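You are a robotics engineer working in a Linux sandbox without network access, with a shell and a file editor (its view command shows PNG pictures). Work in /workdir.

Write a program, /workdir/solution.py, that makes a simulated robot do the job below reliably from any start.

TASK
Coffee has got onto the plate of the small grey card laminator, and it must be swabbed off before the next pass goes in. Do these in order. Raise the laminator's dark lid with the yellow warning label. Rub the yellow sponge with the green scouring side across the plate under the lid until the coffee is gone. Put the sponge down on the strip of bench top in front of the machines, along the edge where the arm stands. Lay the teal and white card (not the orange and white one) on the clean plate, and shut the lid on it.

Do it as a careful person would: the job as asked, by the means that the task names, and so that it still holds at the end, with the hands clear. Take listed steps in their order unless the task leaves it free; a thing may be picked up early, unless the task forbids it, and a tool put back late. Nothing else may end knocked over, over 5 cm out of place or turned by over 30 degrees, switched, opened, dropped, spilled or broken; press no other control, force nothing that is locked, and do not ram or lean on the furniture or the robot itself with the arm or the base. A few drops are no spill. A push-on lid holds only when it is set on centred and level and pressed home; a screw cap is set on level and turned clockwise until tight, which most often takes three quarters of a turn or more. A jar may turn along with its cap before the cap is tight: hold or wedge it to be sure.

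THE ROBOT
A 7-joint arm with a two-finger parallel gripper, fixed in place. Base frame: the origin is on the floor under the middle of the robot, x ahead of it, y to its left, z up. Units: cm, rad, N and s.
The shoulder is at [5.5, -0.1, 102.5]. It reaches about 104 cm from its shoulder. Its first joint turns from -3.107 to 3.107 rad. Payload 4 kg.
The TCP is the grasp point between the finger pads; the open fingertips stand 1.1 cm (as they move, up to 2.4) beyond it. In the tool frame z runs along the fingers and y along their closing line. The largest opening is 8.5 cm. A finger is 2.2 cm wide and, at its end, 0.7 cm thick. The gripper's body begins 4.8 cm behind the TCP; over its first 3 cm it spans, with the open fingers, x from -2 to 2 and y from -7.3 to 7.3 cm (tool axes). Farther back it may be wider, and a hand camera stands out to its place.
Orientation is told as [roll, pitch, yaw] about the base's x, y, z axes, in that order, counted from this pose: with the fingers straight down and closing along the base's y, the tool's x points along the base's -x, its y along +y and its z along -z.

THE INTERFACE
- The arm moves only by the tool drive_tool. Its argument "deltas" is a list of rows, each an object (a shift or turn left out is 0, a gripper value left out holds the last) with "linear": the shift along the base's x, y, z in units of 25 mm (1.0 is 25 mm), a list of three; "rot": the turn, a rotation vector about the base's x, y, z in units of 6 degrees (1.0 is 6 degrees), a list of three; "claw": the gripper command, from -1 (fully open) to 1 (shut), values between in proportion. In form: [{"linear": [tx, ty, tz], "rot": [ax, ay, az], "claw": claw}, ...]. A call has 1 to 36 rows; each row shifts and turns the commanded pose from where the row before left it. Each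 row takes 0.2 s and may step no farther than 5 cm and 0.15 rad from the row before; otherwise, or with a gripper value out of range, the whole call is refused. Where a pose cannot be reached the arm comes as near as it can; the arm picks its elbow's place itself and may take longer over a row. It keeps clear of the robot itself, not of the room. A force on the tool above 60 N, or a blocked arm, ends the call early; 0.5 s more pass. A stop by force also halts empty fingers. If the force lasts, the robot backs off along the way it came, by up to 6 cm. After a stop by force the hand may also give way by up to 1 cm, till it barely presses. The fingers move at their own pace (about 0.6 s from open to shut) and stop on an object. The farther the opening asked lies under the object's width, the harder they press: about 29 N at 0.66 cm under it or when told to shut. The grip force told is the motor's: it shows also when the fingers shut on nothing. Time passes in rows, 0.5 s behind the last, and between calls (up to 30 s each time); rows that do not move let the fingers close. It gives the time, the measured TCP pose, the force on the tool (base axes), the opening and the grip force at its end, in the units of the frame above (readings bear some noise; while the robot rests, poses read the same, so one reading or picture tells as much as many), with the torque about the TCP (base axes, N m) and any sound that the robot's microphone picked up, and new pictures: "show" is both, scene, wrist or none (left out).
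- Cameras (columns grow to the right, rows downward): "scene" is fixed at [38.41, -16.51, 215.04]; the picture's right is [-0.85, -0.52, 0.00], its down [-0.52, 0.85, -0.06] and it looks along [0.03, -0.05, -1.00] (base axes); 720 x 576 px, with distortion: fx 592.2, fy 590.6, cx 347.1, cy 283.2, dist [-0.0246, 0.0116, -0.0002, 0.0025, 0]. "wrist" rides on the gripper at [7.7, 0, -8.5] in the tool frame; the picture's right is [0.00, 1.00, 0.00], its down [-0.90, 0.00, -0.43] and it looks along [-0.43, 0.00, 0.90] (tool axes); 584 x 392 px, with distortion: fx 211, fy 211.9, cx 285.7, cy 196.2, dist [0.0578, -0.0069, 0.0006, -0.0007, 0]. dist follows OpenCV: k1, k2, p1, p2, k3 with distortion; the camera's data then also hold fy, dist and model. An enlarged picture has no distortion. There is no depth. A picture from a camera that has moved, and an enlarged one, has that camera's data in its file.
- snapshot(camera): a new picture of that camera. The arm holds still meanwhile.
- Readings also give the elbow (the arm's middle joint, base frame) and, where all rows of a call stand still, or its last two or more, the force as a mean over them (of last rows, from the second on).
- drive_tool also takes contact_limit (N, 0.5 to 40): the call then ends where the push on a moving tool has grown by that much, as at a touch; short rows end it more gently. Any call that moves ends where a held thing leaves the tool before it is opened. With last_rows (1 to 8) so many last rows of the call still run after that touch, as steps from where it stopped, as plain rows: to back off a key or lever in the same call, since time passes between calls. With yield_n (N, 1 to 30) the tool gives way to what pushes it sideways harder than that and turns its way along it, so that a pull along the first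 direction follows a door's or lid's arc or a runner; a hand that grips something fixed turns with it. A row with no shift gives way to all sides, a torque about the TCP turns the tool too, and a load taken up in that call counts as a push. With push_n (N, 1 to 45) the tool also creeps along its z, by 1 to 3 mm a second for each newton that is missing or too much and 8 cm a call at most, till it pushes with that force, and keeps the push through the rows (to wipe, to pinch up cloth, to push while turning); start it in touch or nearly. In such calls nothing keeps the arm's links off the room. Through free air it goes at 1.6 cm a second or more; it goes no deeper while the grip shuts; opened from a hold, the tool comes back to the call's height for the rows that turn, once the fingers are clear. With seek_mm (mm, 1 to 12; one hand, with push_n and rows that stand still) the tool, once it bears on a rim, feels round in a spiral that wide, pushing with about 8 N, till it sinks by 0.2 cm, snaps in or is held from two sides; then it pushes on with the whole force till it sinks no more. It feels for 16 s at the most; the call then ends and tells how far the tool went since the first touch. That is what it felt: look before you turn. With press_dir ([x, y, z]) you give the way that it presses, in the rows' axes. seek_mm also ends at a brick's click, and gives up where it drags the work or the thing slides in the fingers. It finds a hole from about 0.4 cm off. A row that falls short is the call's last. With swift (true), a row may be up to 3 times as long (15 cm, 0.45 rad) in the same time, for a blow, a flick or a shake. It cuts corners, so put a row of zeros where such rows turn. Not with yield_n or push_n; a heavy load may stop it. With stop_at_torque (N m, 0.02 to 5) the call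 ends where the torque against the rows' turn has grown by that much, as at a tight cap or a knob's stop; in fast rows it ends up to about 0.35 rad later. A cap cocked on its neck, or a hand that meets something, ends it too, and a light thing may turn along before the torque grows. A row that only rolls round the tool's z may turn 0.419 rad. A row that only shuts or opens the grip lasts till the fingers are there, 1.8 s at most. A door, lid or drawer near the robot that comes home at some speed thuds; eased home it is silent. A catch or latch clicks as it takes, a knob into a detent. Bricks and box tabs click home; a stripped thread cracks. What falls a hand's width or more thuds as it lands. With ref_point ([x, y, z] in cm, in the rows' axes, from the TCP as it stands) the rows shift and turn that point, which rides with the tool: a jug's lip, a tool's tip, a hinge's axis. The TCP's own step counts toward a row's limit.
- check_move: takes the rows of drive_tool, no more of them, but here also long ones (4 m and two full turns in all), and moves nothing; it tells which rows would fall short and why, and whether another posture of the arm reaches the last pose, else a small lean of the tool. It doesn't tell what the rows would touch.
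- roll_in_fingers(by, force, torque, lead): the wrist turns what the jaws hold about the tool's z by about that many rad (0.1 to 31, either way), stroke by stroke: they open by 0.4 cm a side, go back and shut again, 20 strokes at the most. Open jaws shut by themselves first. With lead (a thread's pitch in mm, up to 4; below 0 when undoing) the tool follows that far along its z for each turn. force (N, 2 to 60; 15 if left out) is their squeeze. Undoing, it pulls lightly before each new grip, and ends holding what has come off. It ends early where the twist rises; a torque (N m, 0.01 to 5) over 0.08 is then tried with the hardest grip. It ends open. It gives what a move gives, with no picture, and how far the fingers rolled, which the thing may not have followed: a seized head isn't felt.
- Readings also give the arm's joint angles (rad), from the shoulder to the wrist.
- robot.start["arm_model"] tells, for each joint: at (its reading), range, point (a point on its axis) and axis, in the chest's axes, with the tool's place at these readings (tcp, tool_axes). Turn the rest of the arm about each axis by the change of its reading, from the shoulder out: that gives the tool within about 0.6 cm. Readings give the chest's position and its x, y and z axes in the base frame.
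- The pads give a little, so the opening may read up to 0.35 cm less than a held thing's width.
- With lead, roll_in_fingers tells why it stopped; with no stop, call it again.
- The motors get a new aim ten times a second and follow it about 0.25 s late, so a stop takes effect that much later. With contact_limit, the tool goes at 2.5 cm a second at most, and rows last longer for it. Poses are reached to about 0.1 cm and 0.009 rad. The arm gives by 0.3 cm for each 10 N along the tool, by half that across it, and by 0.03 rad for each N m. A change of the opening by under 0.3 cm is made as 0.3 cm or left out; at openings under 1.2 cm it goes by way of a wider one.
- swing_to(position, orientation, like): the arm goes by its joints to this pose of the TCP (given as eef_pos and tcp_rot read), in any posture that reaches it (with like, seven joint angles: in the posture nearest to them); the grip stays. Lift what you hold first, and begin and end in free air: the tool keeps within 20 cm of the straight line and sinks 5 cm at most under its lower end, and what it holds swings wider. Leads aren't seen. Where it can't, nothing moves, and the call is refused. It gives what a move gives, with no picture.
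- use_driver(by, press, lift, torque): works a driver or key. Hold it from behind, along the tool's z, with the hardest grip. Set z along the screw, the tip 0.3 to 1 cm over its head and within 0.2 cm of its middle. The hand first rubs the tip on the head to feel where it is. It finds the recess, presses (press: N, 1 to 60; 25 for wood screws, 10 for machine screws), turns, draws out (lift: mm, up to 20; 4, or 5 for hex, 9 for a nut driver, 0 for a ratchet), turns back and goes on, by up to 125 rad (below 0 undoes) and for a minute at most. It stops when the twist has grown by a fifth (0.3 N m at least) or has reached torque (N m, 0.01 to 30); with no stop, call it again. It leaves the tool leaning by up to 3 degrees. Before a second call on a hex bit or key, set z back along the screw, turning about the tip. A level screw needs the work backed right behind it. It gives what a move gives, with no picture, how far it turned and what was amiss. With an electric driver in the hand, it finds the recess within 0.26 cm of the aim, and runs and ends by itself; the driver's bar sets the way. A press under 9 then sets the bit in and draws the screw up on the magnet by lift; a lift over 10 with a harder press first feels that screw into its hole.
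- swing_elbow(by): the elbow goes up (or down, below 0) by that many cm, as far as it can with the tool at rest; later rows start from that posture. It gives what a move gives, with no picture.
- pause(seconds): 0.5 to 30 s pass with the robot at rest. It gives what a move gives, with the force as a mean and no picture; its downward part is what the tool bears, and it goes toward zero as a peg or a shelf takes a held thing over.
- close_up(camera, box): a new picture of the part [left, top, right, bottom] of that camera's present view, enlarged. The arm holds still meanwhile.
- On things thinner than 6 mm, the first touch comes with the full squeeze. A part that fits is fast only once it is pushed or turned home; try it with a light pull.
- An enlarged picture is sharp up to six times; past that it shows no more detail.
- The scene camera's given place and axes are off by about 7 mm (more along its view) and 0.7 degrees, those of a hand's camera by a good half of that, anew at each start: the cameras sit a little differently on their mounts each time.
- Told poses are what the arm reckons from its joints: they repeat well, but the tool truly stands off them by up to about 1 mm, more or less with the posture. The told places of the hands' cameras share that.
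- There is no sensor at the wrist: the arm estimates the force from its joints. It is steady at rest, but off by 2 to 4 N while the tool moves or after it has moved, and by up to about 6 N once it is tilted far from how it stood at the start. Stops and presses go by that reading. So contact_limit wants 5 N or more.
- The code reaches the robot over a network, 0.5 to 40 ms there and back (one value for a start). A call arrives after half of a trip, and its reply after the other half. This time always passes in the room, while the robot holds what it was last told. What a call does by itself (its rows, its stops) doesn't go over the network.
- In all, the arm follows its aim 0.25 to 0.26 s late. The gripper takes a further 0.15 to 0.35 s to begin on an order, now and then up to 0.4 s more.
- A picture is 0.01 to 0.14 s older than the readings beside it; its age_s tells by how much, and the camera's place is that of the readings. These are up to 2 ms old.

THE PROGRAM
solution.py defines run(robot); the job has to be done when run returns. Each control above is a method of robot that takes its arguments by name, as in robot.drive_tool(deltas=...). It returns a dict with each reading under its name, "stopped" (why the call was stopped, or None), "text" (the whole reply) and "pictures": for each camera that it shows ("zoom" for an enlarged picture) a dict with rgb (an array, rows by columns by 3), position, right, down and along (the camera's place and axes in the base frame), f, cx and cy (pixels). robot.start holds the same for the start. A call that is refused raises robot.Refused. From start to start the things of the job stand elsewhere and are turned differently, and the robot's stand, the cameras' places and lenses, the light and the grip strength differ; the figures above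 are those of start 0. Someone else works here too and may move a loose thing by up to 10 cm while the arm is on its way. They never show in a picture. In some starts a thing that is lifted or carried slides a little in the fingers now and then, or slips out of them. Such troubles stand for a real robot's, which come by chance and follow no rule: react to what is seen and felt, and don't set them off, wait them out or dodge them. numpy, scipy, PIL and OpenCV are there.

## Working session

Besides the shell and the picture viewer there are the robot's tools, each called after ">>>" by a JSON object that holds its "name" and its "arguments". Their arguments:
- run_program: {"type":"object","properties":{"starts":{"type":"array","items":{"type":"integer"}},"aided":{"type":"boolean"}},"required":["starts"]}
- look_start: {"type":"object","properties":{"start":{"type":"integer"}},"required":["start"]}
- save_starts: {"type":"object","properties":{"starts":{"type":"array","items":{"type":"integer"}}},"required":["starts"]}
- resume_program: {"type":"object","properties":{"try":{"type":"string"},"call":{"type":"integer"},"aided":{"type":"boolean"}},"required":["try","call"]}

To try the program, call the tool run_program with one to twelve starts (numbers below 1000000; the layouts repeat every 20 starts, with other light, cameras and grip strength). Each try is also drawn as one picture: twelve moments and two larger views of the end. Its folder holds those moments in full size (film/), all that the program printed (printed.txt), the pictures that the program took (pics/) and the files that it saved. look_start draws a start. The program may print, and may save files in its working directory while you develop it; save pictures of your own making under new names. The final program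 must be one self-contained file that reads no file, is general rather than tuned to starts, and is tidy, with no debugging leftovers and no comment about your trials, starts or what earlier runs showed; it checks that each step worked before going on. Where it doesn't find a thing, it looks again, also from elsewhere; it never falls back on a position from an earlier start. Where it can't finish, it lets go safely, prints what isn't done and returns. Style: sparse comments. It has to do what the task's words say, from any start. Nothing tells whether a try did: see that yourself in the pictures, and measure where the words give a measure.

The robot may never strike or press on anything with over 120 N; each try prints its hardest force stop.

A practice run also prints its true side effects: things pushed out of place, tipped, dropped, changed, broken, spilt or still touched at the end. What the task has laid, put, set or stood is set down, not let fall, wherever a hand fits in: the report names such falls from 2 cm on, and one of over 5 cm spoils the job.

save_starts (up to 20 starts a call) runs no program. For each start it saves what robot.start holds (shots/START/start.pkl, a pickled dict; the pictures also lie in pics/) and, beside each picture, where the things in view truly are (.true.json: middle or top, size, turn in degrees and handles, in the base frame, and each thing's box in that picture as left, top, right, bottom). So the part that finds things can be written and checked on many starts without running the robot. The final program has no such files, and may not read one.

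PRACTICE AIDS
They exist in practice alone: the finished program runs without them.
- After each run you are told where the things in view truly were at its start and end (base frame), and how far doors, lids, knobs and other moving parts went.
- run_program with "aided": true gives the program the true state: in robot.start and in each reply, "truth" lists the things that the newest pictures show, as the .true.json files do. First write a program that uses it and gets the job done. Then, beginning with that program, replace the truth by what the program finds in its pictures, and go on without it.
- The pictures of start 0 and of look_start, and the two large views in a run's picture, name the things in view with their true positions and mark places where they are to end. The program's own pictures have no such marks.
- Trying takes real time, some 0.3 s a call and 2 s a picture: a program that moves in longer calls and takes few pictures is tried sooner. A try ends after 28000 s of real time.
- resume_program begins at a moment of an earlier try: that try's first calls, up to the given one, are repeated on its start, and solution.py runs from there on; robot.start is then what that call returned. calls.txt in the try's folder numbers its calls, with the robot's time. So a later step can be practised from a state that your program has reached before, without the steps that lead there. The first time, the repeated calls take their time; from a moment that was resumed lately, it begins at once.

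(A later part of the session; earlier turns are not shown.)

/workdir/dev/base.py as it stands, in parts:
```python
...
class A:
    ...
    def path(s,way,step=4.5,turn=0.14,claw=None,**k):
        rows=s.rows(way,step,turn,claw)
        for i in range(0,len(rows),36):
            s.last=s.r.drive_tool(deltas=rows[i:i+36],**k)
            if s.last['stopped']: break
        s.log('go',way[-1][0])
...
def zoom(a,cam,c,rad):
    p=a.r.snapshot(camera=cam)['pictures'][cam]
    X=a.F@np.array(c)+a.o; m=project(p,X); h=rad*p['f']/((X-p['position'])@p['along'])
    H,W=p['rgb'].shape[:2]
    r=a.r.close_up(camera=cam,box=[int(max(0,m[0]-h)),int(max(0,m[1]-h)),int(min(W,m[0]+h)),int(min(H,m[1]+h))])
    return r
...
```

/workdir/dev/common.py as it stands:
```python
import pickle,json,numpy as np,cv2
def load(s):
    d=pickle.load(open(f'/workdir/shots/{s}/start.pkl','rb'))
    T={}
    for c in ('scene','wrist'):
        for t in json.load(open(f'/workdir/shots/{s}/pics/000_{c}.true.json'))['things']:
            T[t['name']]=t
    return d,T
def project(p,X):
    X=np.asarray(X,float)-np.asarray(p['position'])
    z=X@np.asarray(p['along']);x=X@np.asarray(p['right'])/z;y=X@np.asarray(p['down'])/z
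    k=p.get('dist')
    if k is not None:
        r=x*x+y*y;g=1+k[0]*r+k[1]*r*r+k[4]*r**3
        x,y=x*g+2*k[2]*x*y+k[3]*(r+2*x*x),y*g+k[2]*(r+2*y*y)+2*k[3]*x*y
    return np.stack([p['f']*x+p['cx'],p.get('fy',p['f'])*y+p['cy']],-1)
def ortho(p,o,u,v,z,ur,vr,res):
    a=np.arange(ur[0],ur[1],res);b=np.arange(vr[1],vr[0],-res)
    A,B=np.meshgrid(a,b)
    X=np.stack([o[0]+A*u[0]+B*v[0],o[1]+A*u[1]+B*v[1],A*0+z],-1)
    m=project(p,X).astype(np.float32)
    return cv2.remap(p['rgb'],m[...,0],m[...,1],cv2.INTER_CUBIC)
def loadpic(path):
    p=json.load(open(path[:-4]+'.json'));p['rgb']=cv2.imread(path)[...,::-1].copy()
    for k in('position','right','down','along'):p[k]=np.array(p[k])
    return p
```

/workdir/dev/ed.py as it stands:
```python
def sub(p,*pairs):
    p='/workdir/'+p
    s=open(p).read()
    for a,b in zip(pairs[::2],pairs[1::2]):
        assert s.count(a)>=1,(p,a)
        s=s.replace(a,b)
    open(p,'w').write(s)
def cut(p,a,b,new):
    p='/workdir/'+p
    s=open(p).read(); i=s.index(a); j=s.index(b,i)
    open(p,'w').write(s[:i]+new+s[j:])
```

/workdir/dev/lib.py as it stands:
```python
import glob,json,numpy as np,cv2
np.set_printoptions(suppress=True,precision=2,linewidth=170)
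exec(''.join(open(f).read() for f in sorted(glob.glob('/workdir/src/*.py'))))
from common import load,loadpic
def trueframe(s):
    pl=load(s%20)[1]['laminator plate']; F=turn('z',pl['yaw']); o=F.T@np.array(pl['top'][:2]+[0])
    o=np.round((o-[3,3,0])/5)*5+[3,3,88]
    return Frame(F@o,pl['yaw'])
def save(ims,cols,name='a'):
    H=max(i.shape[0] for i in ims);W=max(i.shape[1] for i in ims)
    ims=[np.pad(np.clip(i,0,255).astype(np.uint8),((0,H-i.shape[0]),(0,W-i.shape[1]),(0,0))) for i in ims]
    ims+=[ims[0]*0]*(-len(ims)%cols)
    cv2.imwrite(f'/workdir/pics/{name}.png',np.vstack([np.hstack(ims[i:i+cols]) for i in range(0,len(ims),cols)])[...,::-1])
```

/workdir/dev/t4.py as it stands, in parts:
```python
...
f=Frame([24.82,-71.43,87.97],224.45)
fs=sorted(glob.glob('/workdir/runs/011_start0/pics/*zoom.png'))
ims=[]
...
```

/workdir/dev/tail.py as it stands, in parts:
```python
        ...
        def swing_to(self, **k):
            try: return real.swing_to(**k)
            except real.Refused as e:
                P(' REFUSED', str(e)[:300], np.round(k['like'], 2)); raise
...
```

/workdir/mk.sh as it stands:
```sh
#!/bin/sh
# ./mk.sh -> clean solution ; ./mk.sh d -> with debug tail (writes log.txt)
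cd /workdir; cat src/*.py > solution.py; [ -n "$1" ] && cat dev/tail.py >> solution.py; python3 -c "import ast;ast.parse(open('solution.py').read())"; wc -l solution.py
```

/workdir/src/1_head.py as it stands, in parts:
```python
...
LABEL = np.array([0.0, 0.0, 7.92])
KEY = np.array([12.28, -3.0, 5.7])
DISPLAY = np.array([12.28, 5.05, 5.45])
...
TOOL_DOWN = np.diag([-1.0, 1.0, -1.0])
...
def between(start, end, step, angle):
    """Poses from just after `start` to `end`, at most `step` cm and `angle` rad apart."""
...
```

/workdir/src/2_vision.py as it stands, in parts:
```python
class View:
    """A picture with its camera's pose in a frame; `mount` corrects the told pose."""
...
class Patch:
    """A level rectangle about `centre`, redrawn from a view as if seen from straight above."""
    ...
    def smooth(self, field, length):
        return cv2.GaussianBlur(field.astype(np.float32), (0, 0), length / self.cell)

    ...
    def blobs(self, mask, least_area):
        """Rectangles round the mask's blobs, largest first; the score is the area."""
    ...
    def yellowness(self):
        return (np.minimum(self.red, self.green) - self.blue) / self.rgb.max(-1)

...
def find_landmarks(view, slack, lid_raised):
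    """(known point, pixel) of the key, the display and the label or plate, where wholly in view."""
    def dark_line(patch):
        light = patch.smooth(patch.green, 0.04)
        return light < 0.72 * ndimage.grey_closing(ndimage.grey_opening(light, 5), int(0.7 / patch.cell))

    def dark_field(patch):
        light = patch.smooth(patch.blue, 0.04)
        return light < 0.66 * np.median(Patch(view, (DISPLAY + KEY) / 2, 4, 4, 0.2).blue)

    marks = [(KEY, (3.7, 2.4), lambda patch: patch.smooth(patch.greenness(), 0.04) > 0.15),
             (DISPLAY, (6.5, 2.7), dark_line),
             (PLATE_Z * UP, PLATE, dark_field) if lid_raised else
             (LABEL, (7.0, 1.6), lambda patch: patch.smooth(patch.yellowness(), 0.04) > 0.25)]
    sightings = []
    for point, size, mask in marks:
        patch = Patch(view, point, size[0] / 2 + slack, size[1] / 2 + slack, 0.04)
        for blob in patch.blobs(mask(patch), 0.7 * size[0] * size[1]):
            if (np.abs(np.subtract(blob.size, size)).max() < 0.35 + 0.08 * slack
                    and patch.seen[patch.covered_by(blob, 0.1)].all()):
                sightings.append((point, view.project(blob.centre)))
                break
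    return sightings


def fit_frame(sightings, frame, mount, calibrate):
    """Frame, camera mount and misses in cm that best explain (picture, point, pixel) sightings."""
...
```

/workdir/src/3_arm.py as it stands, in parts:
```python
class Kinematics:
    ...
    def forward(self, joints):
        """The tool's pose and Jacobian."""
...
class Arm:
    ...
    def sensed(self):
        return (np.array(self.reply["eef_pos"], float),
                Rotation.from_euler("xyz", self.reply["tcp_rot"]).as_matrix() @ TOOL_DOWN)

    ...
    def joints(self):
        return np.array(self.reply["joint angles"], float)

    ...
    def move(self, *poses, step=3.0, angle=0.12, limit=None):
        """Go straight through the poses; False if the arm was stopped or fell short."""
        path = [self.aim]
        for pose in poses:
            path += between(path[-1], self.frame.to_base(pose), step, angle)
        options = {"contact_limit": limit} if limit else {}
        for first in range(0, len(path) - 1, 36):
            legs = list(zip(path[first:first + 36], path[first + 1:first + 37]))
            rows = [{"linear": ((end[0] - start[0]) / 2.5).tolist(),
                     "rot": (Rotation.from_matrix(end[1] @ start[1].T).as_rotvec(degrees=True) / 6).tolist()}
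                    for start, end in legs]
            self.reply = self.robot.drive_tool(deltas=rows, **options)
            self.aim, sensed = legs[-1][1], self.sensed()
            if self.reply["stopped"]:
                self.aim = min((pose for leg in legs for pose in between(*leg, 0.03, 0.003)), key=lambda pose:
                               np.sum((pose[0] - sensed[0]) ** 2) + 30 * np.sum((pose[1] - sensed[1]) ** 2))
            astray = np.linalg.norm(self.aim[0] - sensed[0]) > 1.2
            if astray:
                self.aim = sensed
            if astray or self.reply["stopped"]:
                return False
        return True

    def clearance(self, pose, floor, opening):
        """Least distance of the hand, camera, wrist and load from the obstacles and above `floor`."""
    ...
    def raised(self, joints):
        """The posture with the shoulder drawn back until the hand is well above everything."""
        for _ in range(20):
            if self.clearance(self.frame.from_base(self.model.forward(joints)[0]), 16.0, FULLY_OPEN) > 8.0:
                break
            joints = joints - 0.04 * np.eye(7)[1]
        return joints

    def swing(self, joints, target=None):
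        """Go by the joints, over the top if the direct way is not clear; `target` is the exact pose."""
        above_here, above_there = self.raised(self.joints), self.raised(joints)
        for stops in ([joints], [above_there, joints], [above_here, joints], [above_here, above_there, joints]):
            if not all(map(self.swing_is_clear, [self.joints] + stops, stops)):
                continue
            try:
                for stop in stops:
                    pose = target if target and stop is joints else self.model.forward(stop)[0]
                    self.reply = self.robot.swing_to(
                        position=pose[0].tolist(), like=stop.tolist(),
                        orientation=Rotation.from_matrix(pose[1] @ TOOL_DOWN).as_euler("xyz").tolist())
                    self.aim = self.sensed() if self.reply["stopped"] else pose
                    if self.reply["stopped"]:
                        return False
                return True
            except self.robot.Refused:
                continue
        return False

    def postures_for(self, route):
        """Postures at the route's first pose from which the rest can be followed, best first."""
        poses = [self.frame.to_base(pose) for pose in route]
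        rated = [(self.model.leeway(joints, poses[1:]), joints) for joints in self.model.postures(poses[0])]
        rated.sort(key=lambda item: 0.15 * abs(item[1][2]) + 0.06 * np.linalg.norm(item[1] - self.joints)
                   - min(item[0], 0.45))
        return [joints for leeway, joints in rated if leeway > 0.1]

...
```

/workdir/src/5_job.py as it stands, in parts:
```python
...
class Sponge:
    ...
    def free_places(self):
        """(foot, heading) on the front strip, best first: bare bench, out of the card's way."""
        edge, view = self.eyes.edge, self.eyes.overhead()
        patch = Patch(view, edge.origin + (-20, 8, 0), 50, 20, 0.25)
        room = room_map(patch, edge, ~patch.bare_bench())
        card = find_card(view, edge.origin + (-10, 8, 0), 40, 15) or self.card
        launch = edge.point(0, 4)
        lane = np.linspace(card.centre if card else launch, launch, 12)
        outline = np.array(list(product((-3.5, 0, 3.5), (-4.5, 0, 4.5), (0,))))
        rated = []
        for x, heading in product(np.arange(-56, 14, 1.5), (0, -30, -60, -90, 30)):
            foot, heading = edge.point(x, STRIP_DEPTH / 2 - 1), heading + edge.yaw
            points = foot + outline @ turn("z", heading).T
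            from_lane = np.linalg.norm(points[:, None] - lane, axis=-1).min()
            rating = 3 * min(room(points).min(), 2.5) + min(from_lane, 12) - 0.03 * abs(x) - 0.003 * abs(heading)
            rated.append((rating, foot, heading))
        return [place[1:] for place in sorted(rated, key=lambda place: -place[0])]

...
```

```bash
cd /workdir && cat > /tmp/e.py <<'E'
import sys; sys.path.insert(0,'/workdir/dev')
from ed import *
cut('src/3_arm.py','    def swing(self, joints','    def postures_for','''    def swing_directly(self, joints, target=None, halvings=3):
        """Go straight by the joints; a way that the robot refuses as a whole is offered in halves."""
        pose = target or self.model.forward(joints)[0]
        try:
            self.reply = self.robot.swing_to(
                position=pose[0].tolist(), like=joints.tolist(),
                orientation=Rotation.from_matrix(pose[1] @ TOOL_DOWN).as_euler("xyz").tolist())
        except self.robot.Refused:
            return (halvings > 0 and self.swing_directly((self.joints + joints) / 2, None, halvings - 1)
                    and self.swing_directly(joints, target, halvings - 1))
        self.aim = self.sensed() if self.reply["stopped"] else pose
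        return not self.reply["stopped"]

    def swing(self, joints, target=None):
        """Go by the joints, over the top if the direct way is not clear; `target` is the exact pose."""
        above_here, above_there = self.raised(self.joints), self.raised(joints)
        for stops in ([], [above_there], [above_here], [above_here, above_there]):
            if all(map(self.swing_is_clear, [self.joints] + stops, stops + [joints])):
                return all(map(self.swing_directly, stops)) and self.swing_directly(joints, target)
        return False

''')
cut('src/3_arm.py','            if self.reply["stopped"]:\n                self.aim = min','        return True\n\n    def clearance','''            stopped = self.reply["stopped"] or ""
            if "row's line" in stopped:
                self.aim = min((pose for leg in legs for pose in between(*leg, 0.03, 0.003)), key=lambda pose:
                               np.sum((pose[0] - sensed[0]) ** 2) + 30 * np.sum((pose[1] - sensed[1]) ** 2))
                return False
            if stopped or "out of reach" in self.reply["text"] or np.linalg.norm(self.aim[0] - sensed[0]) > 1.2:
                self.aim = sensed
                return False
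''')
sub('src/5_job.py',"+ min(from_lane, 12) - 0.03 * abs(x) - 0.003 * abs(heading)","+ 1.5 * min(from_lane, 8.5) - 0.08 * abs(x) - 0.005 * abs(heading)")
E
python3 /tmp/e.py; ./mk.sh d; cd dev; cat > t6.py <<'E'
from lib import *
import sys,re
for d in sorted(glob.glob('/workdir/runs/01[34]_start*')):
    s=int(d.split('start')[1]); T=trueframe(s)
    pics=[loadpic(f) for f in sorted(glob.glob(d+'/pics/*zoom.png'))[:5]]
    S=[(p,*m) for p in pics for m in find_landmarks(View(p,T,opening=8.5),1.5,False)]
    f,m,miss=fit_frame(S,T,None,True)
    print(s,T.axes.T@(f.origin-T.origin),round(f.yaw-T.yaw,2),m*[1,1,1,57,57,57],len(S),' '.join('KDL'[[x is p for x in (KEY,DISPLAY,LABEL)].index(True)]+f'{100*e:.0f}' for (_,p,_),e in zip(S,miss)))
E
python3 t6.py
```

```text
1200 solution.py
1 [ 0.08 -0.23 -0.08] 0.53 [ 0.05 -0.07 -0.84 -0.04  0.15 -0.16] 14 K1 D3 L2 K2 D4 L7 K6 D6 L4 K6 L8 K8 D6 L5
13 [-0.02 -0.03 -0.  ] -0.0 [ 0.01  0.06 -0.18 -0.2   0.01  0.21] 14 K1 D1 L2 K2 D1 L0 K1 D1 L2 K4 L2 K1 D2 L4
19 [-0.01  0.03 -0.06] -0.3 [-0.14 -0.2   0.35 -0.03  0.09  0.5 ] 14 K1 D3 L2 K3 D3 L1 K6 D7 L4 K2 L1 K2 D4 L2
2 [-0.02  0.    0.11] -0.0 [ 0.02  0.07 -0.73 -0.34 -0.    0.06] 14 K3 D4 L1 K4 D1 L1 K2 D2 L2 K1 L2 K1 D2 L4
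3 [-0.03 -0.04  0.17] -0.03 [-0.02 -0.01  0.76 -0.24  0.11  0.01] 9 K1 D1 K2 D1 K2 D1 K1 K3 D5
4 [-0.02  0.01 -0.02] -0.15 [ 0.26  0.25 -0.46 -0.36 -0.62 -0.01] 14 K1 D2 L4 K2 D3 L2 K1 D4 L1 K1 L0 K2 D3 L2
1 [ 0.03 -0.24  0.07] 0.07 [-0.09 -0.08 -0.97  0.02  0.48  0.24] 14 K2 D4 L3 K6 D5 L4 K2 D3 L4 K7 L8 K3 D1 L3
2 [-0.03 -0.01  0.01] -0.28 [-0.06  0.2  -0.64 -0.23  0.13  0.32] 14 K2 D9 L1 K2 D1 L1 K0 D1 L0 K1 L1 K1 D2 L1
```

```bash
cd /workdir/dev; cat > t7.py <<'E'
from lib import *
ims=[]
for d,s in (('013_start3',3),('013_start1',1),('013_start4',4)):
    T=trueframe(s)
    for f in sorted(glob.glob(f'/workdir/runs/{d}/pics/*zoom.png'))[2:5:2]:
        p=loadpic(f); P=Patch(View(p,T),LABEL,5,2.3,0.04); y=P.smooth(P.yellowness(),0.04)
        print(d,np.percentile(y,[5,50,70,85,95]),[ (np.round(b.size,2)) for b in P.blobs(y>0.25,5)])
        ims+=[P.rgb[::-1],np.dstack([y[::-1]*400]*3)]
save(ims,4)
E
python3 t7.py
```

```text
013_start3 [0.07 0.09 0.27 0.49 0.54] [array([7.49, 1.87])]
013_start3 [0.08 0.09 0.38 0.48 0.53] [array([7.64, 2.08])]
013_start1 [0.06 0.07 0.09 0.45 0.48] [array([6.8 , 1.68])]
013_start1 [0.06 0.08 0.17 0.47 0.5 ] [array([6.72, 1.88])]
013_start4 [0.05 0.06 0.09 0.46 0.5 ] [array([7.  , 1.72])]
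013_start4 [0.04 0.07 0.25 0.47 0.51] [array([7.08, 1.96])]
```

View /workdir/pics/a.png

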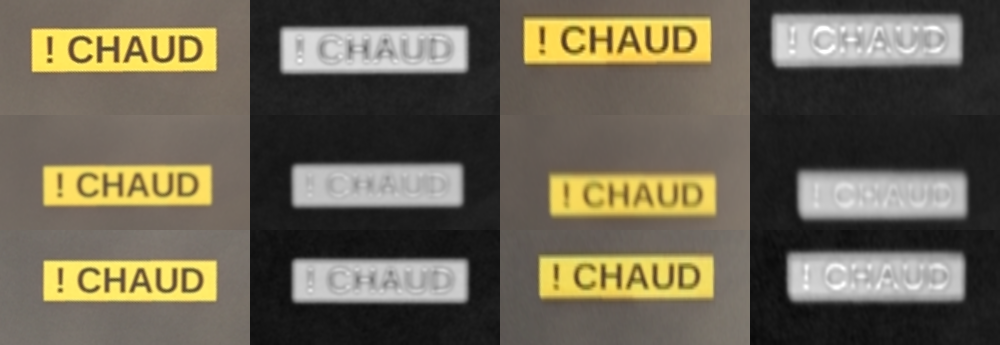

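```bash
cd /workdir && cat > /tmp/e.py <<'E'
import sys; sys.path.insert(0,'/workdir/dev')
from ed import *
sub('src/2_vision.py',"if (np.abs(np.subtract(blob.size, size)).max() < 0.35 + 0.08 * slack","if (np.allclose(blob.size, size, rtol=0.06, atol=0.4 + 0.04 * slack)")
E
python3 /tmp/e.py; ./mk.sh d
cat > dev/sum.py <<'E'
import sys,glob,re
for d in sorted(glob.glob(f'/workdir/runs/{sys.argv[1]}_start*'),key=lambda d:int(d.split('start')[1])):
    L=open(d+'/log.txt').read().split('\n'); print('==',d.split('/')[-1],open(d+'/printed.txt').read().strip()[:110],'refused',sum('REFUSED' in l for l in L),'slides',sum(l.startswith('slide.grip8.5') for l in L),[l[7:] for l in L if l.startswith('COFFEE')])
    for l in L:
        if (('STOP' in l and 'touch' not in l) or 'swing False' in l or 'same False' in l or 'realign False' in l or 'None' in l or 'TEXT' in l or 'Error' in l or 'edge False' in l
            or ('touch' in l and not l.startswith(('slide','lower')))): print('  ',l[:190])
    s=[l for l in L if l.startswith('SEARCH find_card')]; t=[l for l in L if l.startswith('SEARCH find_sponge')]
    print('  ',t[-1][12:] if t else '','//',s[-1][12:] if s else '')
E
```

```text
1200 solution.py
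```

>>> {"name": "run_program", "arguments": {"starts": [1,5,6,7,8,9,10,11], "aided": true}}

```text
start 1: the program ran to its end; ended at 287 s after 168 calls; force stops 0; side effects: none; picture: runs/016_start1/film.png
truly, at the start (base frame, cm): card laminator hot lid middle [21.3, -68.0, 94.9], turned to -0.0 degrees (shut 0.0, open 95.0); sponge middle [13.7, -36.2, 89.6]; binding bench front top [68.9, 15.9, 88.0], turned -135.0 degrees; archive pass middle [8.2, -53.6, 88.0], turned -106.0 degrees; laminator plate top [21.2, -67.9, 93.5], turned -135.0 degrees; staple cartridge middle [29.3, -22.3, 88.9], turned -133.0 degrees; electric stapler staple key middle [59.4, -35.3, 100.8], slid to -0.0 (shut 0.0, open 0.2); electric stapler middle [48.1, -39.6, 94.2], turned -135.0 degrees; cancelling perforator lever middle [74.4, -16.4, 122.0], turned to -0.0 degrees (shut 0.0, open 52.0)
truly, at the end (base frame, cm): card laminator hot lid middle [21.3, -67.9, 94.9], turned to -0.0 degrees (shut 0.0, open 95.0); sponge middle [13.1, -40.0, 89.6]; binding bench front top [68.9, 15.9, 88.0], turned -135.0 degrees; laminator plate top [21.2, -67.9, 93.5], turned -135.0 degrees; card laminator power switch middle [6.3, -69.1, 91.0], slid to 0.0 (shut 0.0, open 1.2); card laminator start key middle [10.5, -74.4, 93.8], slid to -0.0 (shut 0.0, open 0.2); card laminator middle [18.0, -71.8, 91.8], turned -135.0 degrees; card laminator plug middle [27.8, -94.3, 103.0], turned -135.0 degrees; cover drawer middle [10.0, -59.6, 74.0], slid to 0.0 (shut 0.0, open 34.3); card laminator cord middle [26.4, -88.9, 91.1]
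truly, parts that move: card laminator hot lid turns from 0 (shut) to 95 (open) degrees: -0 at the start, -0 to 90.8 on the way, -0 at the end; electric stapler staple key slides from 0 (shut) to 2 (open) mm: -0 at the start, -0 to -0 on the way, -0 at the end; cancelling perforator lever turns from 0 (shut) to 52 (open) degrees: -0 at the start, -0 to -0 on the way, -0 at the end; card laminator power switch slides from 0 (shut) to 12 (open) mm: 0 at the start, 0 to 0 on the way, 0 at the end; card laminator start key slides from 0 (shut) to 2 (open) mm: -0 at the start, -0 to -0 on the way, -0 at the end; cover drawer slides from 0 (shut) to 343 (open) mm: 0 at the start, 0 to 0 on the way, 0 at the end; electric stapler magazine cover turns from 0 (shut) to 95 (open) degrees: -0 at the start, -0 to -0 on the way, -0 at the end; pencil drawer slides from 0 (shut) to 343 (open) mm: 0 at the start, 0 to 0 on the way, 0 at the end
The job is done.

start 5: the program ran to its end; ended at 347 s after 205 calls; force stops 0; side effects: none; picture: runs/016_start5/film.png
truly, at the start (base frame, cm): card laminator hot lid middle [24.8, -71.5, 94.9], turned to -0.0 degrees (shut 0.0, open 95.0); sponge middle [20.0, -41.2, 89.6]; binding bench front top [72.5, 12.4, 88.0], turned -135.0 degrees; archive pass middle [1.4, -54.7, 88.0], turned 179.0 degrees; laminator plate top [24.8, -71.4, 93.5], turned -135.0 degrees; staple cartridge middle [32.9, -25.8, 88.9], turned -133.0 degrees
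truly, at the end (base frame, cm): card laminator hot lid middle [24.8, -71.5, 94.9], turned to -0.0 degrees (shut 0.0, open 95.0); sponge middle [15.7, -44.5, 89.6]; binding bench front top [72.5, 12.4, 88.0], turned -135.0 degrees; archive pass middle [24.7, -71.3, 93.5], turned 46.0 degrees; laminator plate top [24.7, -71.4, 93.5], turned -135.0 degrees; card laminator power switch middle [9.8, -72.7, 91.0], slid to 0.0 (shut 0.0, open 1.2); card laminator start key middle [14.0, -77.9, 93.8], slid to -0.0 (shut 0.0, open 0.2); card laminator middle [21.5, -75.3, 91.8], turned -135.0 degrees; shelf card middle [-5.3, -65.4, 88.0], turned -144.0 degrees
truly, parts that move: card laminator hot lid turns from 0 (shut) to 95 (open) degrees: -0 at the start, -0 to 91.1 on the way, -0 at the end; card laminator power switch slides from 0 (shut) to 12 (open) mm: 0 at the start, 0 to 0 on the way, 0 at the end; card laminator start key slides from 0 (shut) to 2 (open) mm: -0 at the start, -0 to -0 on the way, -0 at the end; cover drawer slides from 0 (shut) to 343 (open) mm: 0 at the start, 0 to 0 on the way, 0 at the end; electric stapler magazine cover turns from 0 (shut) to 95 (open) degrees: -0 at the start, -0 to -0 on the way, -0 at the end; pencil drawer slides from 0 (shut) to 343 (open) mm: 0 at the start, 0 to 0 on the way, 0 at the end; electric stapler staple key slides from 0 (shut) to 2 (open) mm: -0 at the start, -0 to -0 on the way, -0 at the end
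Stopped, as the lid would not shut. Not done: shut the lid.

start 6: the program ran to its end; ended at 302 s after 167 calls; force stops 0; side effects: none; picture: runs/016_start6/film.png
truly, at the start (base frame, cm): card laminator hot lid middle [68.1, -43.0, 94.9], turned to -0.0 degrees (shut 0.0, open 95.0); sponge middle [49.2, -31.7, 89.6]; binding bench front top [42.5, 50.0, 88.0], turned -90.0 degrees; archive pass middle [43.4, -47.6, 88.0], turned -65.0 degrees; laminator plate top [68.0, -43.0, 93.5], turned -90.0 degrees; staple cartridge middle [41.5, -5.0, 88.9], turned -88.0 degrees
truly, at the end (base frame, cm): card laminator hot lid middle [68.1, -43.0, 94.9], turned to -0.0 degrees (shut 0.0, open 95.0); sponge middle [42.7, -30.3, 89.6]; binding bench front top [42.5, 50.0, 88.0], turned -90.0 degrees; laminator plate top [68.0, -43.0, 93.5], turned -90.0 degrees; card laminator power switch middle [58.3, -54.4, 91.0], slid to 0.0 (shut 0.0, open 1.2); card laminator start key middle [65.0, -55.2, 93.8], slid to -0.0 (shut 0.0, open 0.2); card laminator middle [68.5, -48.0, 91.8], turned -90.0 degrees; shelf card middle [42.5, -60.0, 88.0], turned -99.0 degrees; card laminator plug middle [91.3, -57.0, 103.0], turned -90.0 degrees; card laminator cord middle [86.5, -54.2, 91.1]
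truly, parts that move: card laminator hot lid turns from 0 (shut) to 95 (open) degrees: -0 at the start, -0 to 92.2 on the way, -0 at the end; card laminator power switch slides from 0 (shut) to 12 (open) mm: 0 at the start, 0 to 0 on the way, 0 at the end; card laminator start key slides from 0 (shut) to 2 (open) mm: -0 at the start, -0 to -0 on the way, -0 at the end; cover drawer slides from 0 (shut) to 343 (open) mm: 0 at the start, 0 to 0 on the way, 0 at the end; electric stapler magazine cover turns from 0 (shut) to 95 (open) degrees: -0 at the start, -0 to -0 on the way, -0 at the end; electric stapler staple key slides from 0 (shut) to 2 (open) mm: -0 at the start, -0 to -0 on the way, -0 at the end; pencil drawer slides from 0 (shut) to 343 (open) mm: 0 at the start, 0 to 0 on the way, 0 at the end
The job is done.

start 7: the program ran to its end; ended at 287 s after 168 calls; force stops 0; side effects: none; picture: runs/016_start7/film.png
truly, at the start (base frame, cm): card laminator hot lid middle [21.3, -75.0, 94.9], turned to -0.0 degrees (shut 0.0, open 95.0); sponge middle [16.1, -51.1, 89.6]; binding bench front top [68.9, 8.8, 88.0], turned -135.0 degrees; archive pass middle [6.9, -54.7, 88.0], turned -166.0 degrees; laminator plate top [21.2, -75.0, 93.5], turned -135.0 degrees; staple cartridge middle [29.3, -29.3, 88.9], turned -133.0 degrees
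truly, at the end (base frame, cm): card laminator hot lid middle [21.3, -75.0, 94.9], turned to -0.0 degrees (shut 0.0, open 95.0); sponge middle [15.3, -45.1, 89.6]; binding bench front top [68.9, 8.8, 88.0], turned -135.0 degrees; laminator plate top [21.2, -74.9, 93.5], turned -135.0 degrees; card laminator power switch middle [6.3, -76.2, 91.0], slid to 0.0 (shut 0.0, open 1.2); card laminator start key middle [10.5, -81.5, 93.8], slid to -0.0 (shut 0.0, open 0.2); card laminator middle [18.0, -78.8, 91.8], turned -135.0 degrees; shelf card middle [-8.8, -68.9, 88.0], turned -144.0 degrees; card laminator plug middle [27.8, -101.3, 103.0], turned -135.0 degrees; card laminator cord middle [26.4, -96.0, 91.1]
truly, parts that move: card laminator hot lid turns from 0 (shut) to 95 (open) degrees: -0 at the start, -0 to 91.5 on the way, -0 at the end; card laminator power switch slides from 0 (shut) to 12 (open) mm: 0 at the start, 0 to 0 on the way, 0 at the end; card laminator start key slides from 0 (shut) to 2 (open) mm: -0 at the start, -0 to -0 on the way, -0 at the end; cover drawer slides from 0 (shut) to 343 (open) mm: 0 at the start, 0 to 0 on the way, 0 at the end; electric stapler magazine cover turns from 0 (shut) to 95 (open) degrees: -0 at the start, -0 to -0 on the way, -0 at the end; pencil drawer slides from 0 (shut) to 343 (open) mm: 0 at the start, 0 to 0 on the way, 0 at the end; electric stapler staple key slides from 0 (shut) to 2 (open) mm: -0 at the start, -0 to -0 on the way, -0 at the end
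The job is done.

start 8: the program ran to its end; ended at 278 s after 162 calls; force stops 0; side effects: none; picture: runs/016_start8/film.png
truly, at the start (base frame, cm): card laminator hot lid middle [68.1, -43.0, 94.9], turned to -0.0 degrees (shut 0.0, open 95.0); sponge middle [45.9, -35.5, 89.6]; binding bench front top [42.5, 50.0, 88.0], turned -90.0 degrees; archive pass middle [45.8, -51.4, 88.0], turned 161.0 degrees; laminator plate top [68.0, -43.0, 93.5], turned -90.0 degrees; staple cartridge middle [41.5, -5.0, 88.9], turned -88.0 degrees; electric stapler staple key middle [72.0, 7.0, 100.8], slid to -0.0 (shut 0.0, open 0.2); cancelling perforator lever middle [69.3, 31.0, 122.0], turned to -0.0 degrees (shut 0.0, open 52.0); electric stapler middle [67.0, -4.0, 94.2], turned -90.0 degrees
truly, at the end (base frame, cm): card laminator hot lid middle [68.1, -43.0, 94.9], turned to -0.0 degrees (shut 0.0, open 95.0); sponge middle [42.6, -30.5, 89.6]; binding bench front top [42.5, 50.0, 88.0], turned -90.0 degrees; laminator plate top [68.0, -43.0, 93.5], turned -90.0 degrees; card laminator power switch middle [58.3, -54.4, 91.0], slid to 0.0 (shut 0.0, open 1.2); card laminator start key middle [65.0, -55.2, 93.8], slid to -0.0 (shut 0.0, open 0.2); card laminator middle [68.5, -48.0, 91.8], turned -90.0 degrees; shelf card middle [42.5, -60.0, 88.0], turned -99.0 degrees; card laminator plug middle [91.3, -57.0, 103.0], turned -90.0 degrees; card laminator cord middle [86.5, -54.2, 91.1]
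truly, parts that move: card laminator hot lid turns from 0 (shut) to 95 (open) degrees: -0 at the start, -0 to 92.5 on the way, -0 at the end; electric stapler staple key slides from 0 (shut) to 2 (open) mm: -0 at the start, -0 to -0 on the way, -0 at the end; cancelling perforator lever turns from 0 (shut) to 52 (open) degrees: -0 at the start, -0 to -0 on the way, -0 at the end; card laminator power switch slides from 0 (shut) to 12 (open) mm: 0 at the start, 0 to 0 on the way, 0 at the end; card laminator start key slides from 0 (shut) to 2 (open) mm: -0 at the start, -0 to -0 on the way, -0 at the end; cover drawer slides from 0 (shut) to 343 (open) mm: 0 at the start, 0 to 0 on the way, 0 at the end; electric stapler magazine cover turns from 0 (shut) to 95 (open) degrees: -0 at the start, -0 to -0 on the way, -0 at the end; pencil drawer slides from 0 (shut) to 343 (open) mm: 0 at the start, 0 to 0 on the way, 0 at the end
The job is done.

start 9: the program ran to its end; ended at 322 s after 184 calls; force stops 0; side effects: none; picture: runs/016_start9/film.png
truly, at the start (base frame, cm): card laminator hot lid middle [24.8, -78.6, 94.9], turned to -0.0 degrees (shut 0.0, open 95.0); sponge middle [19.9, -47.7, 89.6]; binding bench front top [72.5, 5.3, 88.0], turned -135.0 degrees; archive pass middle [17.3, -56.1, 88.0], turned 9.0 degrees; laminator plate top [24.8, -78.5, 93.5], turned -135.0 degrees; staple cartridge middle [32.9, -32.9, 88.9], turned -133.0 degrees
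truly, at the end (base frame, cm): card laminator hot lid middle [24.8, -78.5, 94.9], turned to -0.0 degrees (shut 0.0, open 95.0); sponge middle [23.1, -44.1, 89.6]; binding bench front top [72.5, 5.3, 88.0], turned -135.0 degrees; archive pass middle [24.6, -78.4, 93.5], turned -134.0 degrees; laminator plate top [24.7, -78.4, 93.5], turned -135.0 degrees; card laminator power switch middle [9.8, -79.8, 91.0], slid to 0.0 (shut 0.0, open 1.2); card laminator start key middle [14.0, -85.0, 93.8], slid to -0.0 (shut 0.0, open 0.2); card laminator middle [21.5, -82.3, 91.8], turned -135.0 degrees; shelf card middle [-5.3, -72.5, 88.0], turned -144.0 degrees; cover drawer middle [13.5, -70.2, 74.0], slid to 0.0 (shut 0.0, open 34.3)
truly, parts that move: card laminator hot lid turns from 0 (shut) to 95 (open) degrees: -0 at the start, -0 to 91 on the way, -0 at the end; card laminator power switch slides from 0 (shut) to 12 (open) mm: 0 at the start, 0 to 0 on the way, 0 at the end; card laminator start key slides from 0 (shut) to 2 (open) mm: -0 at the start, -0 to -0 on the way, -0 at the end; cover drawer slides from 0 (shut) to 343 (open) mm: 0 at the start, 0 to 0 on the way, 0 at the end; electric stapler magazine cover turns from 0 (shut) to 95 (open) degrees: -0 at the start, -0 to -0 on the way, -0 at the end; pencil drawer slides from 0 (shut) to 343 (open) mm: 0 at the start, 0 to 0 on the way, 0 at the end; electric stapler staple key slides from 0 (shut) to 2 (open) mm: -0 at the start, -0 to -0 on the way, -0 at the end
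Stopped, as the lid would not shut. Not done: shut the lid.

start 10: the program ran to its end; ended at 376 s after 226 calls; force stops 0; side effects: none; picture: runs/016_start10/film.png
truly, at the start (base frame, cm): card laminator hot lid middle [24.8, -71.5, 94.9], turned to -0.0 degrees (shut 0.0, open 95.0); sponge middle [23.2, -35.6, 89.6]; binding bench front top [72.5, 12.4, 88.0], turned -135.0 degrees; archive pass middle [16.6, -49.3, 88.0], turned 83.0 degrees; laminator plate top [24.8, -71.4, 93.5], turned -135.0 degrees; staple cartridge middle [32.9, -25.8, 88.9], turned -133.0 degrees
truly, at the end (base frame, cm): card laminator hot lid middle [24.8, -71.5, 94.9], turned to -0.0 degrees (shut 0.0, open 95.0); sponge middle [21.9, -38.2, 89.6]; binding bench front top [72.5, 12.4, 88.0], turned -135.0 degrees; laminator plate top [24.8, -71.4, 93.5], turned -135.0 degrees; card laminator power switch middle [9.9, -72.6, 91.0], slid to 0.0 (shut 0.0, open 1.2); card laminator start key middle [14.0, -77.9, 93.8], slid to -0.0 (shut 0.0, open 0.2); card laminator middle [21.6, -75.3, 91.8], turned -135.0 degrees; shelf card middle [-5.3, -65.4, 88.0], turned -144.0 degrees; card laminator plug middle [31.4, -97.8, 103.0], turned -135.0 degrees; card laminator cord middle [29.9, -92.4, 91.1]
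truly, parts that move: card laminator hot lid turns from 0 (shut) to 95 (open) degrees: -0 at the start, -0 to 92 on the way, -0 at the end; card laminator power switch slides from 0 (shut) to 12 (open) mm: 0 at the start, 0 to 0 on the way, 0 at the end; card laminator start key slides from 0 (shut) to 2 (open) mm: -0 at the start, -0 to -0 on the way, -0 at the end; cover drawer slides from 0 (shut) to 343 (open) mm: 0 at the start, 0 to 0 on the way, 0 at the end; electric stapler magazine cover turns from 0 (shut) to 95 (open) degrees: -0 at the start, -0 to -0 on the way, -0 at the end; pencil drawer slides from 0 (shut) to 343 (open) mm: 0 at the start, 0 to 0 on the way, 0 at the end; electric stapler staple key slides from 0 (shut) to 2 (open) mm: -0 at the start, -0 to -0 on the way, -0 at the end
The job is done.

start 11: the program ran to its end; ended at 321 s after 183 calls; force stops 0; side effects: none; picture: runs/016_start11/film.png
truly, at the start (base frame, cm): card laminator hot lid middle [24.8, -78.6, 94.9], turned to -0.0 degrees (shut 0.0, open 95.0); sponge middle [21.8, -48.7, 89.6]; binding bench front top [72.5, 5.3, 88.0], turned -135.0 degrees; archive pass middle [-0.8, -65.5, 88.0], turned -50.0 degrees; laminator plate top [24.7, -78.5, 93.5], turned -135.0 degrees; staple cartridge middle [32.9, -32.9, 88.9], turned -133.0 degrees
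truly, at the end (base frame, cm): card laminator hot lid middle [24.8, -78.5, 94.9], turned to -0.0 degrees (shut 0.0, open 95.0); sponge middle [15.6, -51.6, 89.6]; binding bench front top [72.5, 5.3, 88.0], turned -135.0 degrees; laminator plate top [24.7, -78.5, 93.5], turned -135.0 degrees; card laminator power switch middle [9.8, -79.7, 91.0], slid to 0.0 (shut 0.0, open 1.2); card laminator start key middle [14.0, -85.0, 93.8], slid to -0.0 (shut 0.0, open 0.2); card laminator middle [21.5, -82.4, 91.8], turned -135.0 degrees; shelf card middle [-5.3, -72.5, 88.0], turned -144.0 degrees; card laminator plug middle [31.3, -104.9, 103.0], turned -135.0 degrees; cover drawer middle [13.5, -70.2, 74.0], slid to 0.0 (shut 0.0, open 34.3); card laminator cord middle [29.9, -99.5, 91.1]
truly, parts that move: card laminator hot lid turns from 0 (shut) to 95 (open) degrees: -0 at the start, -0 to 92.5 on the way, -0 at the end; card laminator power switch slides from 0 (shut) to 12 (open) mm: 0 at the start, 0 to 0 on the way, 0 at the end; card laminator start key slides from 0 (shut) to 2 (open) mm: -0 at the start, -0 to -0 on the way, -0 at the end; cover drawer slides from 0 (shut) to 343 (open) mm: 0 at the start, 0 to 0 on the way, 0 at the end; electric stapler magazine cover turns from 0 (shut) to 95 (open) degrees: -0 at the start, -0 to -0 on the way, -0 at the end; pencil drawer slides from 0 (shut) to 343 (open) mm: 0 at the start, 0 to 0 on the way, 0 at the end; electric stapler staple key slides from 0 (shut) to 2 (open) mm: -0 at the start, -0 to -0 on the way, -0 at the end
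The job is done.
```

```bash
cd /workdir && python3 dev/sum.py 016
```

```text
== 016_start1 The job is done. refused 4 slides 2 ['0.000']
   turn_to.move t278 [-0.09 -8.62  7.61] e[-0.09  0.03  0.14] F[-4.5 -4.6  3.3] w6.98/21.8 | -0.0   TEXT heard: thud
   sponge [-14.04 -25.35   3.2 ] -90.0 s0.90 | [-14.04 -25.15   1.6 ] 0.0 t91.2 // card [0.79 0.88 5.58] 1.3 s0.96 | [0.78 1.09 5.5 ] 1.8 t0
== 016_start5 Stopped, as the lid would not shut. Not done: shut the lid. refused 1 slides 3 ['0.000']
   turn_to.move t302 [ 0.09 -8.65  8.19] e[ 0.09 -0.    0.72] F[ 3.5 -6.  10.7] w7.0/17.9 | -0.0   TEXT heard: thud
   sponge [-12.39 -25.28   3.2 ] -88.8 s0.82 | [-12.51 -25.45   1.48] 0.0 t91.2 // card [ 0.02 -0.16  5.58] 1.3 s0.96 | [ 0.08 -0.03  5.38] 1.2 t0
== 016_start6 The job is done. refused 3 slides 2 ['0.000']
   turn_to.move t294 [ 0.13 -8.71  7.98] e[ 0.13 -0.06  0.51] F[ 3.5 -8.   7.4] w7.0/17.3 | -0.0   TEXT heard: thud
   sponge [-12.61 -25.47   3.2 ] -88.9 s0.90 | [-12.51 -25.42   1.53] 0.0 t91.2 // card [-0.05  0.09  5.58] -0.4 s0.97 | [-0.05 -0.05  5.43] 0.3 t0
== 016_start7 The job is done. refused 3 slides 2 ['0.000']
   turn_to.move t279 [ 0.07 -8.72  7.92] e[ 0.07 -0.07  0.45] F[-0.8 -3.5  6.2] w6.99/18.6 | -0.0   TEXT heard: thud
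   sponge [-16.81 -25.34   3.2 ] -88.2 s0.86 | [-16.84 -25.15   1.5 ] 0.0 t91.2 // card [-0.08 -0.    5.58] -0.0 s0.95 | [-0.01  0.02  5.4 ] -0.0 t0
== 016_start8 The job is done. refused 1 slides 2 ['0.000']
   turn_to.move t270 [-0.07 -8.7   7.82] e[-0.07 -0.05  0.36] F[-5.6 -2.1  2.8] w7.0/23.2 | -0.0   TEXT heard: thud
   sponge [-12.58 -25.51   3.2 ] -90.0 s0.90 | [-12.57 -25.48   1.42] 0.0 t91.2 // card [-0.05  0.12  5.58] -0.0 s0.91 | [-0.09  0.13  5.32] 0.0 t0
== 016_start9 Stopped, as the lid would not shut. Not done: shut the lid. refused 0 slides 2 ['0.000']
   turn_to.move t276 [ 0.1  -8.68  8.41] e[ 0.1  -0.03  0.94] F[ 1.5 -2.8 10.2] w6.99/17.9 | -0.0   TEXT heard: thud
   sponge [-22.91 -25.77   3.2 ] 89.2 s0.79 | [-23.   -25.51   1.6 ] 0.0 t91.2 // card [ 0.09 -0.03  5.58] 0.6 s0.96 | [ 0.17 -0.04  5.5 ] 1.1 t0
== 016_start10 The job is done. refused 3 slides 5 ['0.000']
    same False [6.68 1.9  0.  ] -0.2 s0.54
   carry.move STOP t230 [ -1.37 -23.91  11.07] e[0. 0. 0.] F[-1.6 -0.4 -0.6] w0.0/20.0 | [ -1.56 -21.16  -0.01] 54.0 t0 stopped in row 13: the held thing left the tool; the commanded pose is no
   turn_to.move t367 [-0.07 -8.6   7.93] e[-0.07  0.05  0.47] F[-6.1 -3.   7.2] w6.99/16.6 | -0.0   TEXT heard: thud
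   sponge [-21.45 -25.57   3.2 ] -60.1 s0.93 | [-21.5  -25.41   1.59] 0.0 t91.2 // card [0.69 0.69 5.58] 1.1 s0.90 | [0.62 0.84 5.49] 1.0 t0
== 016_start11 The job is done. refused 2 slides 3 ['0.000']
   turn_to.move t313 [ 0.04 -8.63  7.76] e[0.04 0.02 0.29] F[ 1.6 -4.4  4.6] w6.99/24.9 | -0.0   TEXT heard: thud
   sponge [-12.32 -25.6    3.2 ] -90.0 s0.87 | [-12.46 -25.52   1.53] 0.0 t91.2 // card [-0.02 -0.03  5.58] 1.3 s0.96 | [-0.   -0.11  5.43] 2.1 t0
```

```bash
cd /workdir && for s in 9 5 1 8; do grep '^turn_to.\(grip6\|grip8\)' runs/016_start$s/log.txt | sed 's/.*| //' | tr -d '\n'; echo; done; grep '^turn_to' runs/016_start9/log.txt | sed -n '29,48p' | cut -c1-120; for s in 1 10; do grep -B2 -A1 'carry.grip1.4' runs/016_start$s/log.txt | cut -c1-130; done
```

```text
-0.0  -0.0  22.0  21.8  44.5  44.3  67.7  67.8  91.0  91.0  90.9  90.8  67.5  67.3  43.5  43.3  19.7  19.4  -0.0  -0.0  -0.0  -0.0  -0.0  -0.0  -0.0  -0.0  -0.0  -0.0  -0.0  -0.0  -0.0  -0.0  
-0.0  -0.0  22.5  22.5  45.1  45.1  67.9  67.9  91.1  91.1  91.0  90.9  67.6  67.6  44.2  44.1  20.5  20.4  -0.0  -0.0  -0.0  -0.0  -0.0  -0.0  -0.0  -0.0  -0.0  -0.0  -0.0  -0.0  -0.0  -0.0  
-0.0   q[-2.02  0.69  0.01  1.84  1.54 -1.08 -0.67]-0.0   q[-1.89  0.78 -0.03  1.94  1.23 -1.12 -0.4 ]22.4   q[-1.66  0.51  0.12  1.69  1.88 -0.81 -1.31]22.3   q[-1.9   0.66 -0.07  1.9   1.3  -1.04 -0.56]45.4   q[-1.61  0.48  0.11  1.53  2.04 -0.83 -1.56]45.4   q[-1.89  0.59 -0.16  1.8   1.36 -0.91 -0.74]68.0   q[-1.54  0.53  0.1   1.35  2.16 -0.83 -1.78]68.1   q[-1.87  0.6  -0.28  1.66  1.42 -0.76 -0.88]90.8   q[-1.48  0.63  0.1   1.14  2.25 -0.84 -1.96]90.8   q[-1.48  0.62  0.1   1.14  2.25 -0.84 -1.96]90.7  90.7  68.1  68.1  45.3  45.3  22.4  22.2  -0.0  -0.0  
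-0.0  -0.0  22.9  22.9  45.9  46.0  68.7  69.1  92.2  92.2  92.1  92.5  69.0  69.2  45.8  45.7  22.1  22.0  -0.0  -0.0  
turn_to.move t260 [ 0.09 -4.31 18.66] e[0.09 0.   0.  ] F[2.3 2.7 0.1] w6.99/17.7 | 44.1  
turn_to.grip8.5 t262 [-0.04 -4.29 18.64] e[-0.04  0.02 -0.02] F[-0.9  1.8 -0.9] w8.48/0.1 | 43.5  
turn_to.move t264 [ 0.06 -4.19 18.89] e[0.06 0.02 0.02] F[-0.8  1.2 -0.3] w8.48/0.1 | 43.5  
turn_to.grip6.6 t265 [ 0.1  -4.21 18.84] e[ 0.1   0.   -0.03] F[3.  1.6 0.4] w6.99/17.2 | 43.3  
turn_to.move t268 [ 0.09 -7.66 13.45] e[ 0.09 -0.02 -0.06] F[2.3 0.7 0.4] w6.99/17.3 | 19.8  
turn_to.grip8.5 t270 [-0.05 -7.58 13.49] e[-0.05  0.06 -0.02] F[-1.4  1.1 -1.2] w8.53/0.3 | 19.7  
turn_to.move t271 [ 0.07 -7.54 13.67] e[ 0.07 -0.   -0.05] F[1.1 1.5 0.1] w8.53/0.1 | 19.7  
turn_to.grip6.6 t273 [ 0.1  -7.5  13.65] e[ 0.1   0.03 -0.07] F[ 3.4  1.8 -0.1] w6.99/17.8 | 19.4  
turn_to.move t276 [ 0.1  -8.68  8.41] e[ 0.1  -0.03  0.94] F[ 1.5 -2.8 10.2] w6.99/17.9 | -0.0   TEXT heard: thud
turn_to.grip8.5 t277 [ 0.08 -8.68  8.42] e[ 0.08 -0.03  0.95] F[-1.5  2.   0. ] w8.53/0.1 | -0.0  
turn_to.grip8.5 t278 [ 0.1  -8.68  8.41] e[ 0.1  -0.03  0.94] F[-1.4  2.1  0. ] w8.53/0.1 | -0.0  
turn_to.move t279 [  0.08 -17.4   12.03] e[ 0.01  0.07 -0.07] F[-0.6  3.3 -0.9] w8.53/0.1 | -0.0  
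turn_to.grip8.5 t280 [  0.08 -17.42  12.03] e[ 0.01  0.06 -0.07] F[-0.4  3.2 -0.8] w8.53/0.0 | -0.0  
turn_to.move t282 [ -0.04 -12.35   9.71] e[-0.04  0.09 -0.02] F[ 0.2  2.2 -1.4] w8.53/0.1 | -0.0  
turn_to.move t284 [-0.02 -8.58  8.45] e[-0.02  0.07 -0.  ] F[-1.3  1.  -1.5] w8.53/0.0 | -0.0  
turn_to.grip6.6 t286 [ 0.12 -8.63  8.43] e[ 0.12  0.01 -0.02] F[ 2.4  1.6 -1.5] w6.99/17.6 | -0.0  
turn_to.move t289 [ 0.13 -8.68  8.36] e[ 0.13 -0.02  0.89] F[ 1.1 -0.9  8.6] w6.99/17.4 | -0.0  
turn_to.grip8.5 t291 [ 0.13 -8.67  8.34] e[ 0.13 -0.02  0.87] F[-0.9  1.7 -1.2] w8.53/0.0 | -0.0  
turn_to.grip8.5 t291 [ 0.13 -8.67  8.35] e[ 0.13 -0.02  0.88] F[-0.8  1.8 -1.3] w8.53/0.1 | -0.0  
turn_to.move t293 [  0.02 -17.41  12.2 ] e[-0.05  0.04  0.1 ] F[-0.6  1.3 -1.2] w8.53/0.1 | -0.0  
carry.move t225 [-2.99 -1.84 11.4 ] e[-0.03  0.03 -0.04] F[-1.1 -2.6 -0.3] w0.08/14.7 | [1.13 1.3  8.5 ] -1.2 t30   q[-1.07  0.56 
carry.move t226 [-2.99 -1.88 10.65] e[-0.03 -0.01  0.06] F[-3.8 -3.   3.7] w0.12/15.1 | [1.2  1.23 7.9 ] -1.2 t28   q[-1.07  0.58 
carry.grip1.4 t227 [-3.02 -1.88 10.52] e[-0.06 -0.01 -0.07] F[-0.6 -1.9  0.2] w1.4/0.2 | [1.06 1.23 7.6 ] -0.2 t24   q[-1.07  0.58
carry.move t232 [-7.21 -4.51  8.22] e[-0.    0.03  0.01] F[-0.8 -0.9  0.1] w1.4/0.0 | [0.78 1.09 5.5 ] 1.8 t0   q[-1.02  0.58 -0.0
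carry.move t315 [-3.05 -1.91 11.41] e[-0.03 -0.   -0.07] F[-1.7 -0.3 -0.8] w0.09/21.4 | [0.97 0.91 8.59] -2.0 t30   q[-1.01  0.65 
carry.move t317 [-3.08 -1.83 10.72] e[-0.05  0.08  0.09] F[-1.6 -0.6  3.1] w0.12/20.5 | [1.04 1.12 7.99] -2.0 t29   q[-1.    0.66 
carry.grip1.4 t318 [-2.99 -1.87 10.56] e[ 0.04  0.03 -0.07] F[-1.5  0.2  0.8] w1.39/0.2 | [0.97 1.05 7.59] 0.0 t24   q[-1.    0.67
carry.move t322 [-7.14 -4.5   8.21] e[0.07 0.04 0.01] F[-0.6  0.8  0.3] w1.39/0.0 | [0.62 0.84 5.49] 1.0 t0   q[-0.93  0.65  0.04 
```

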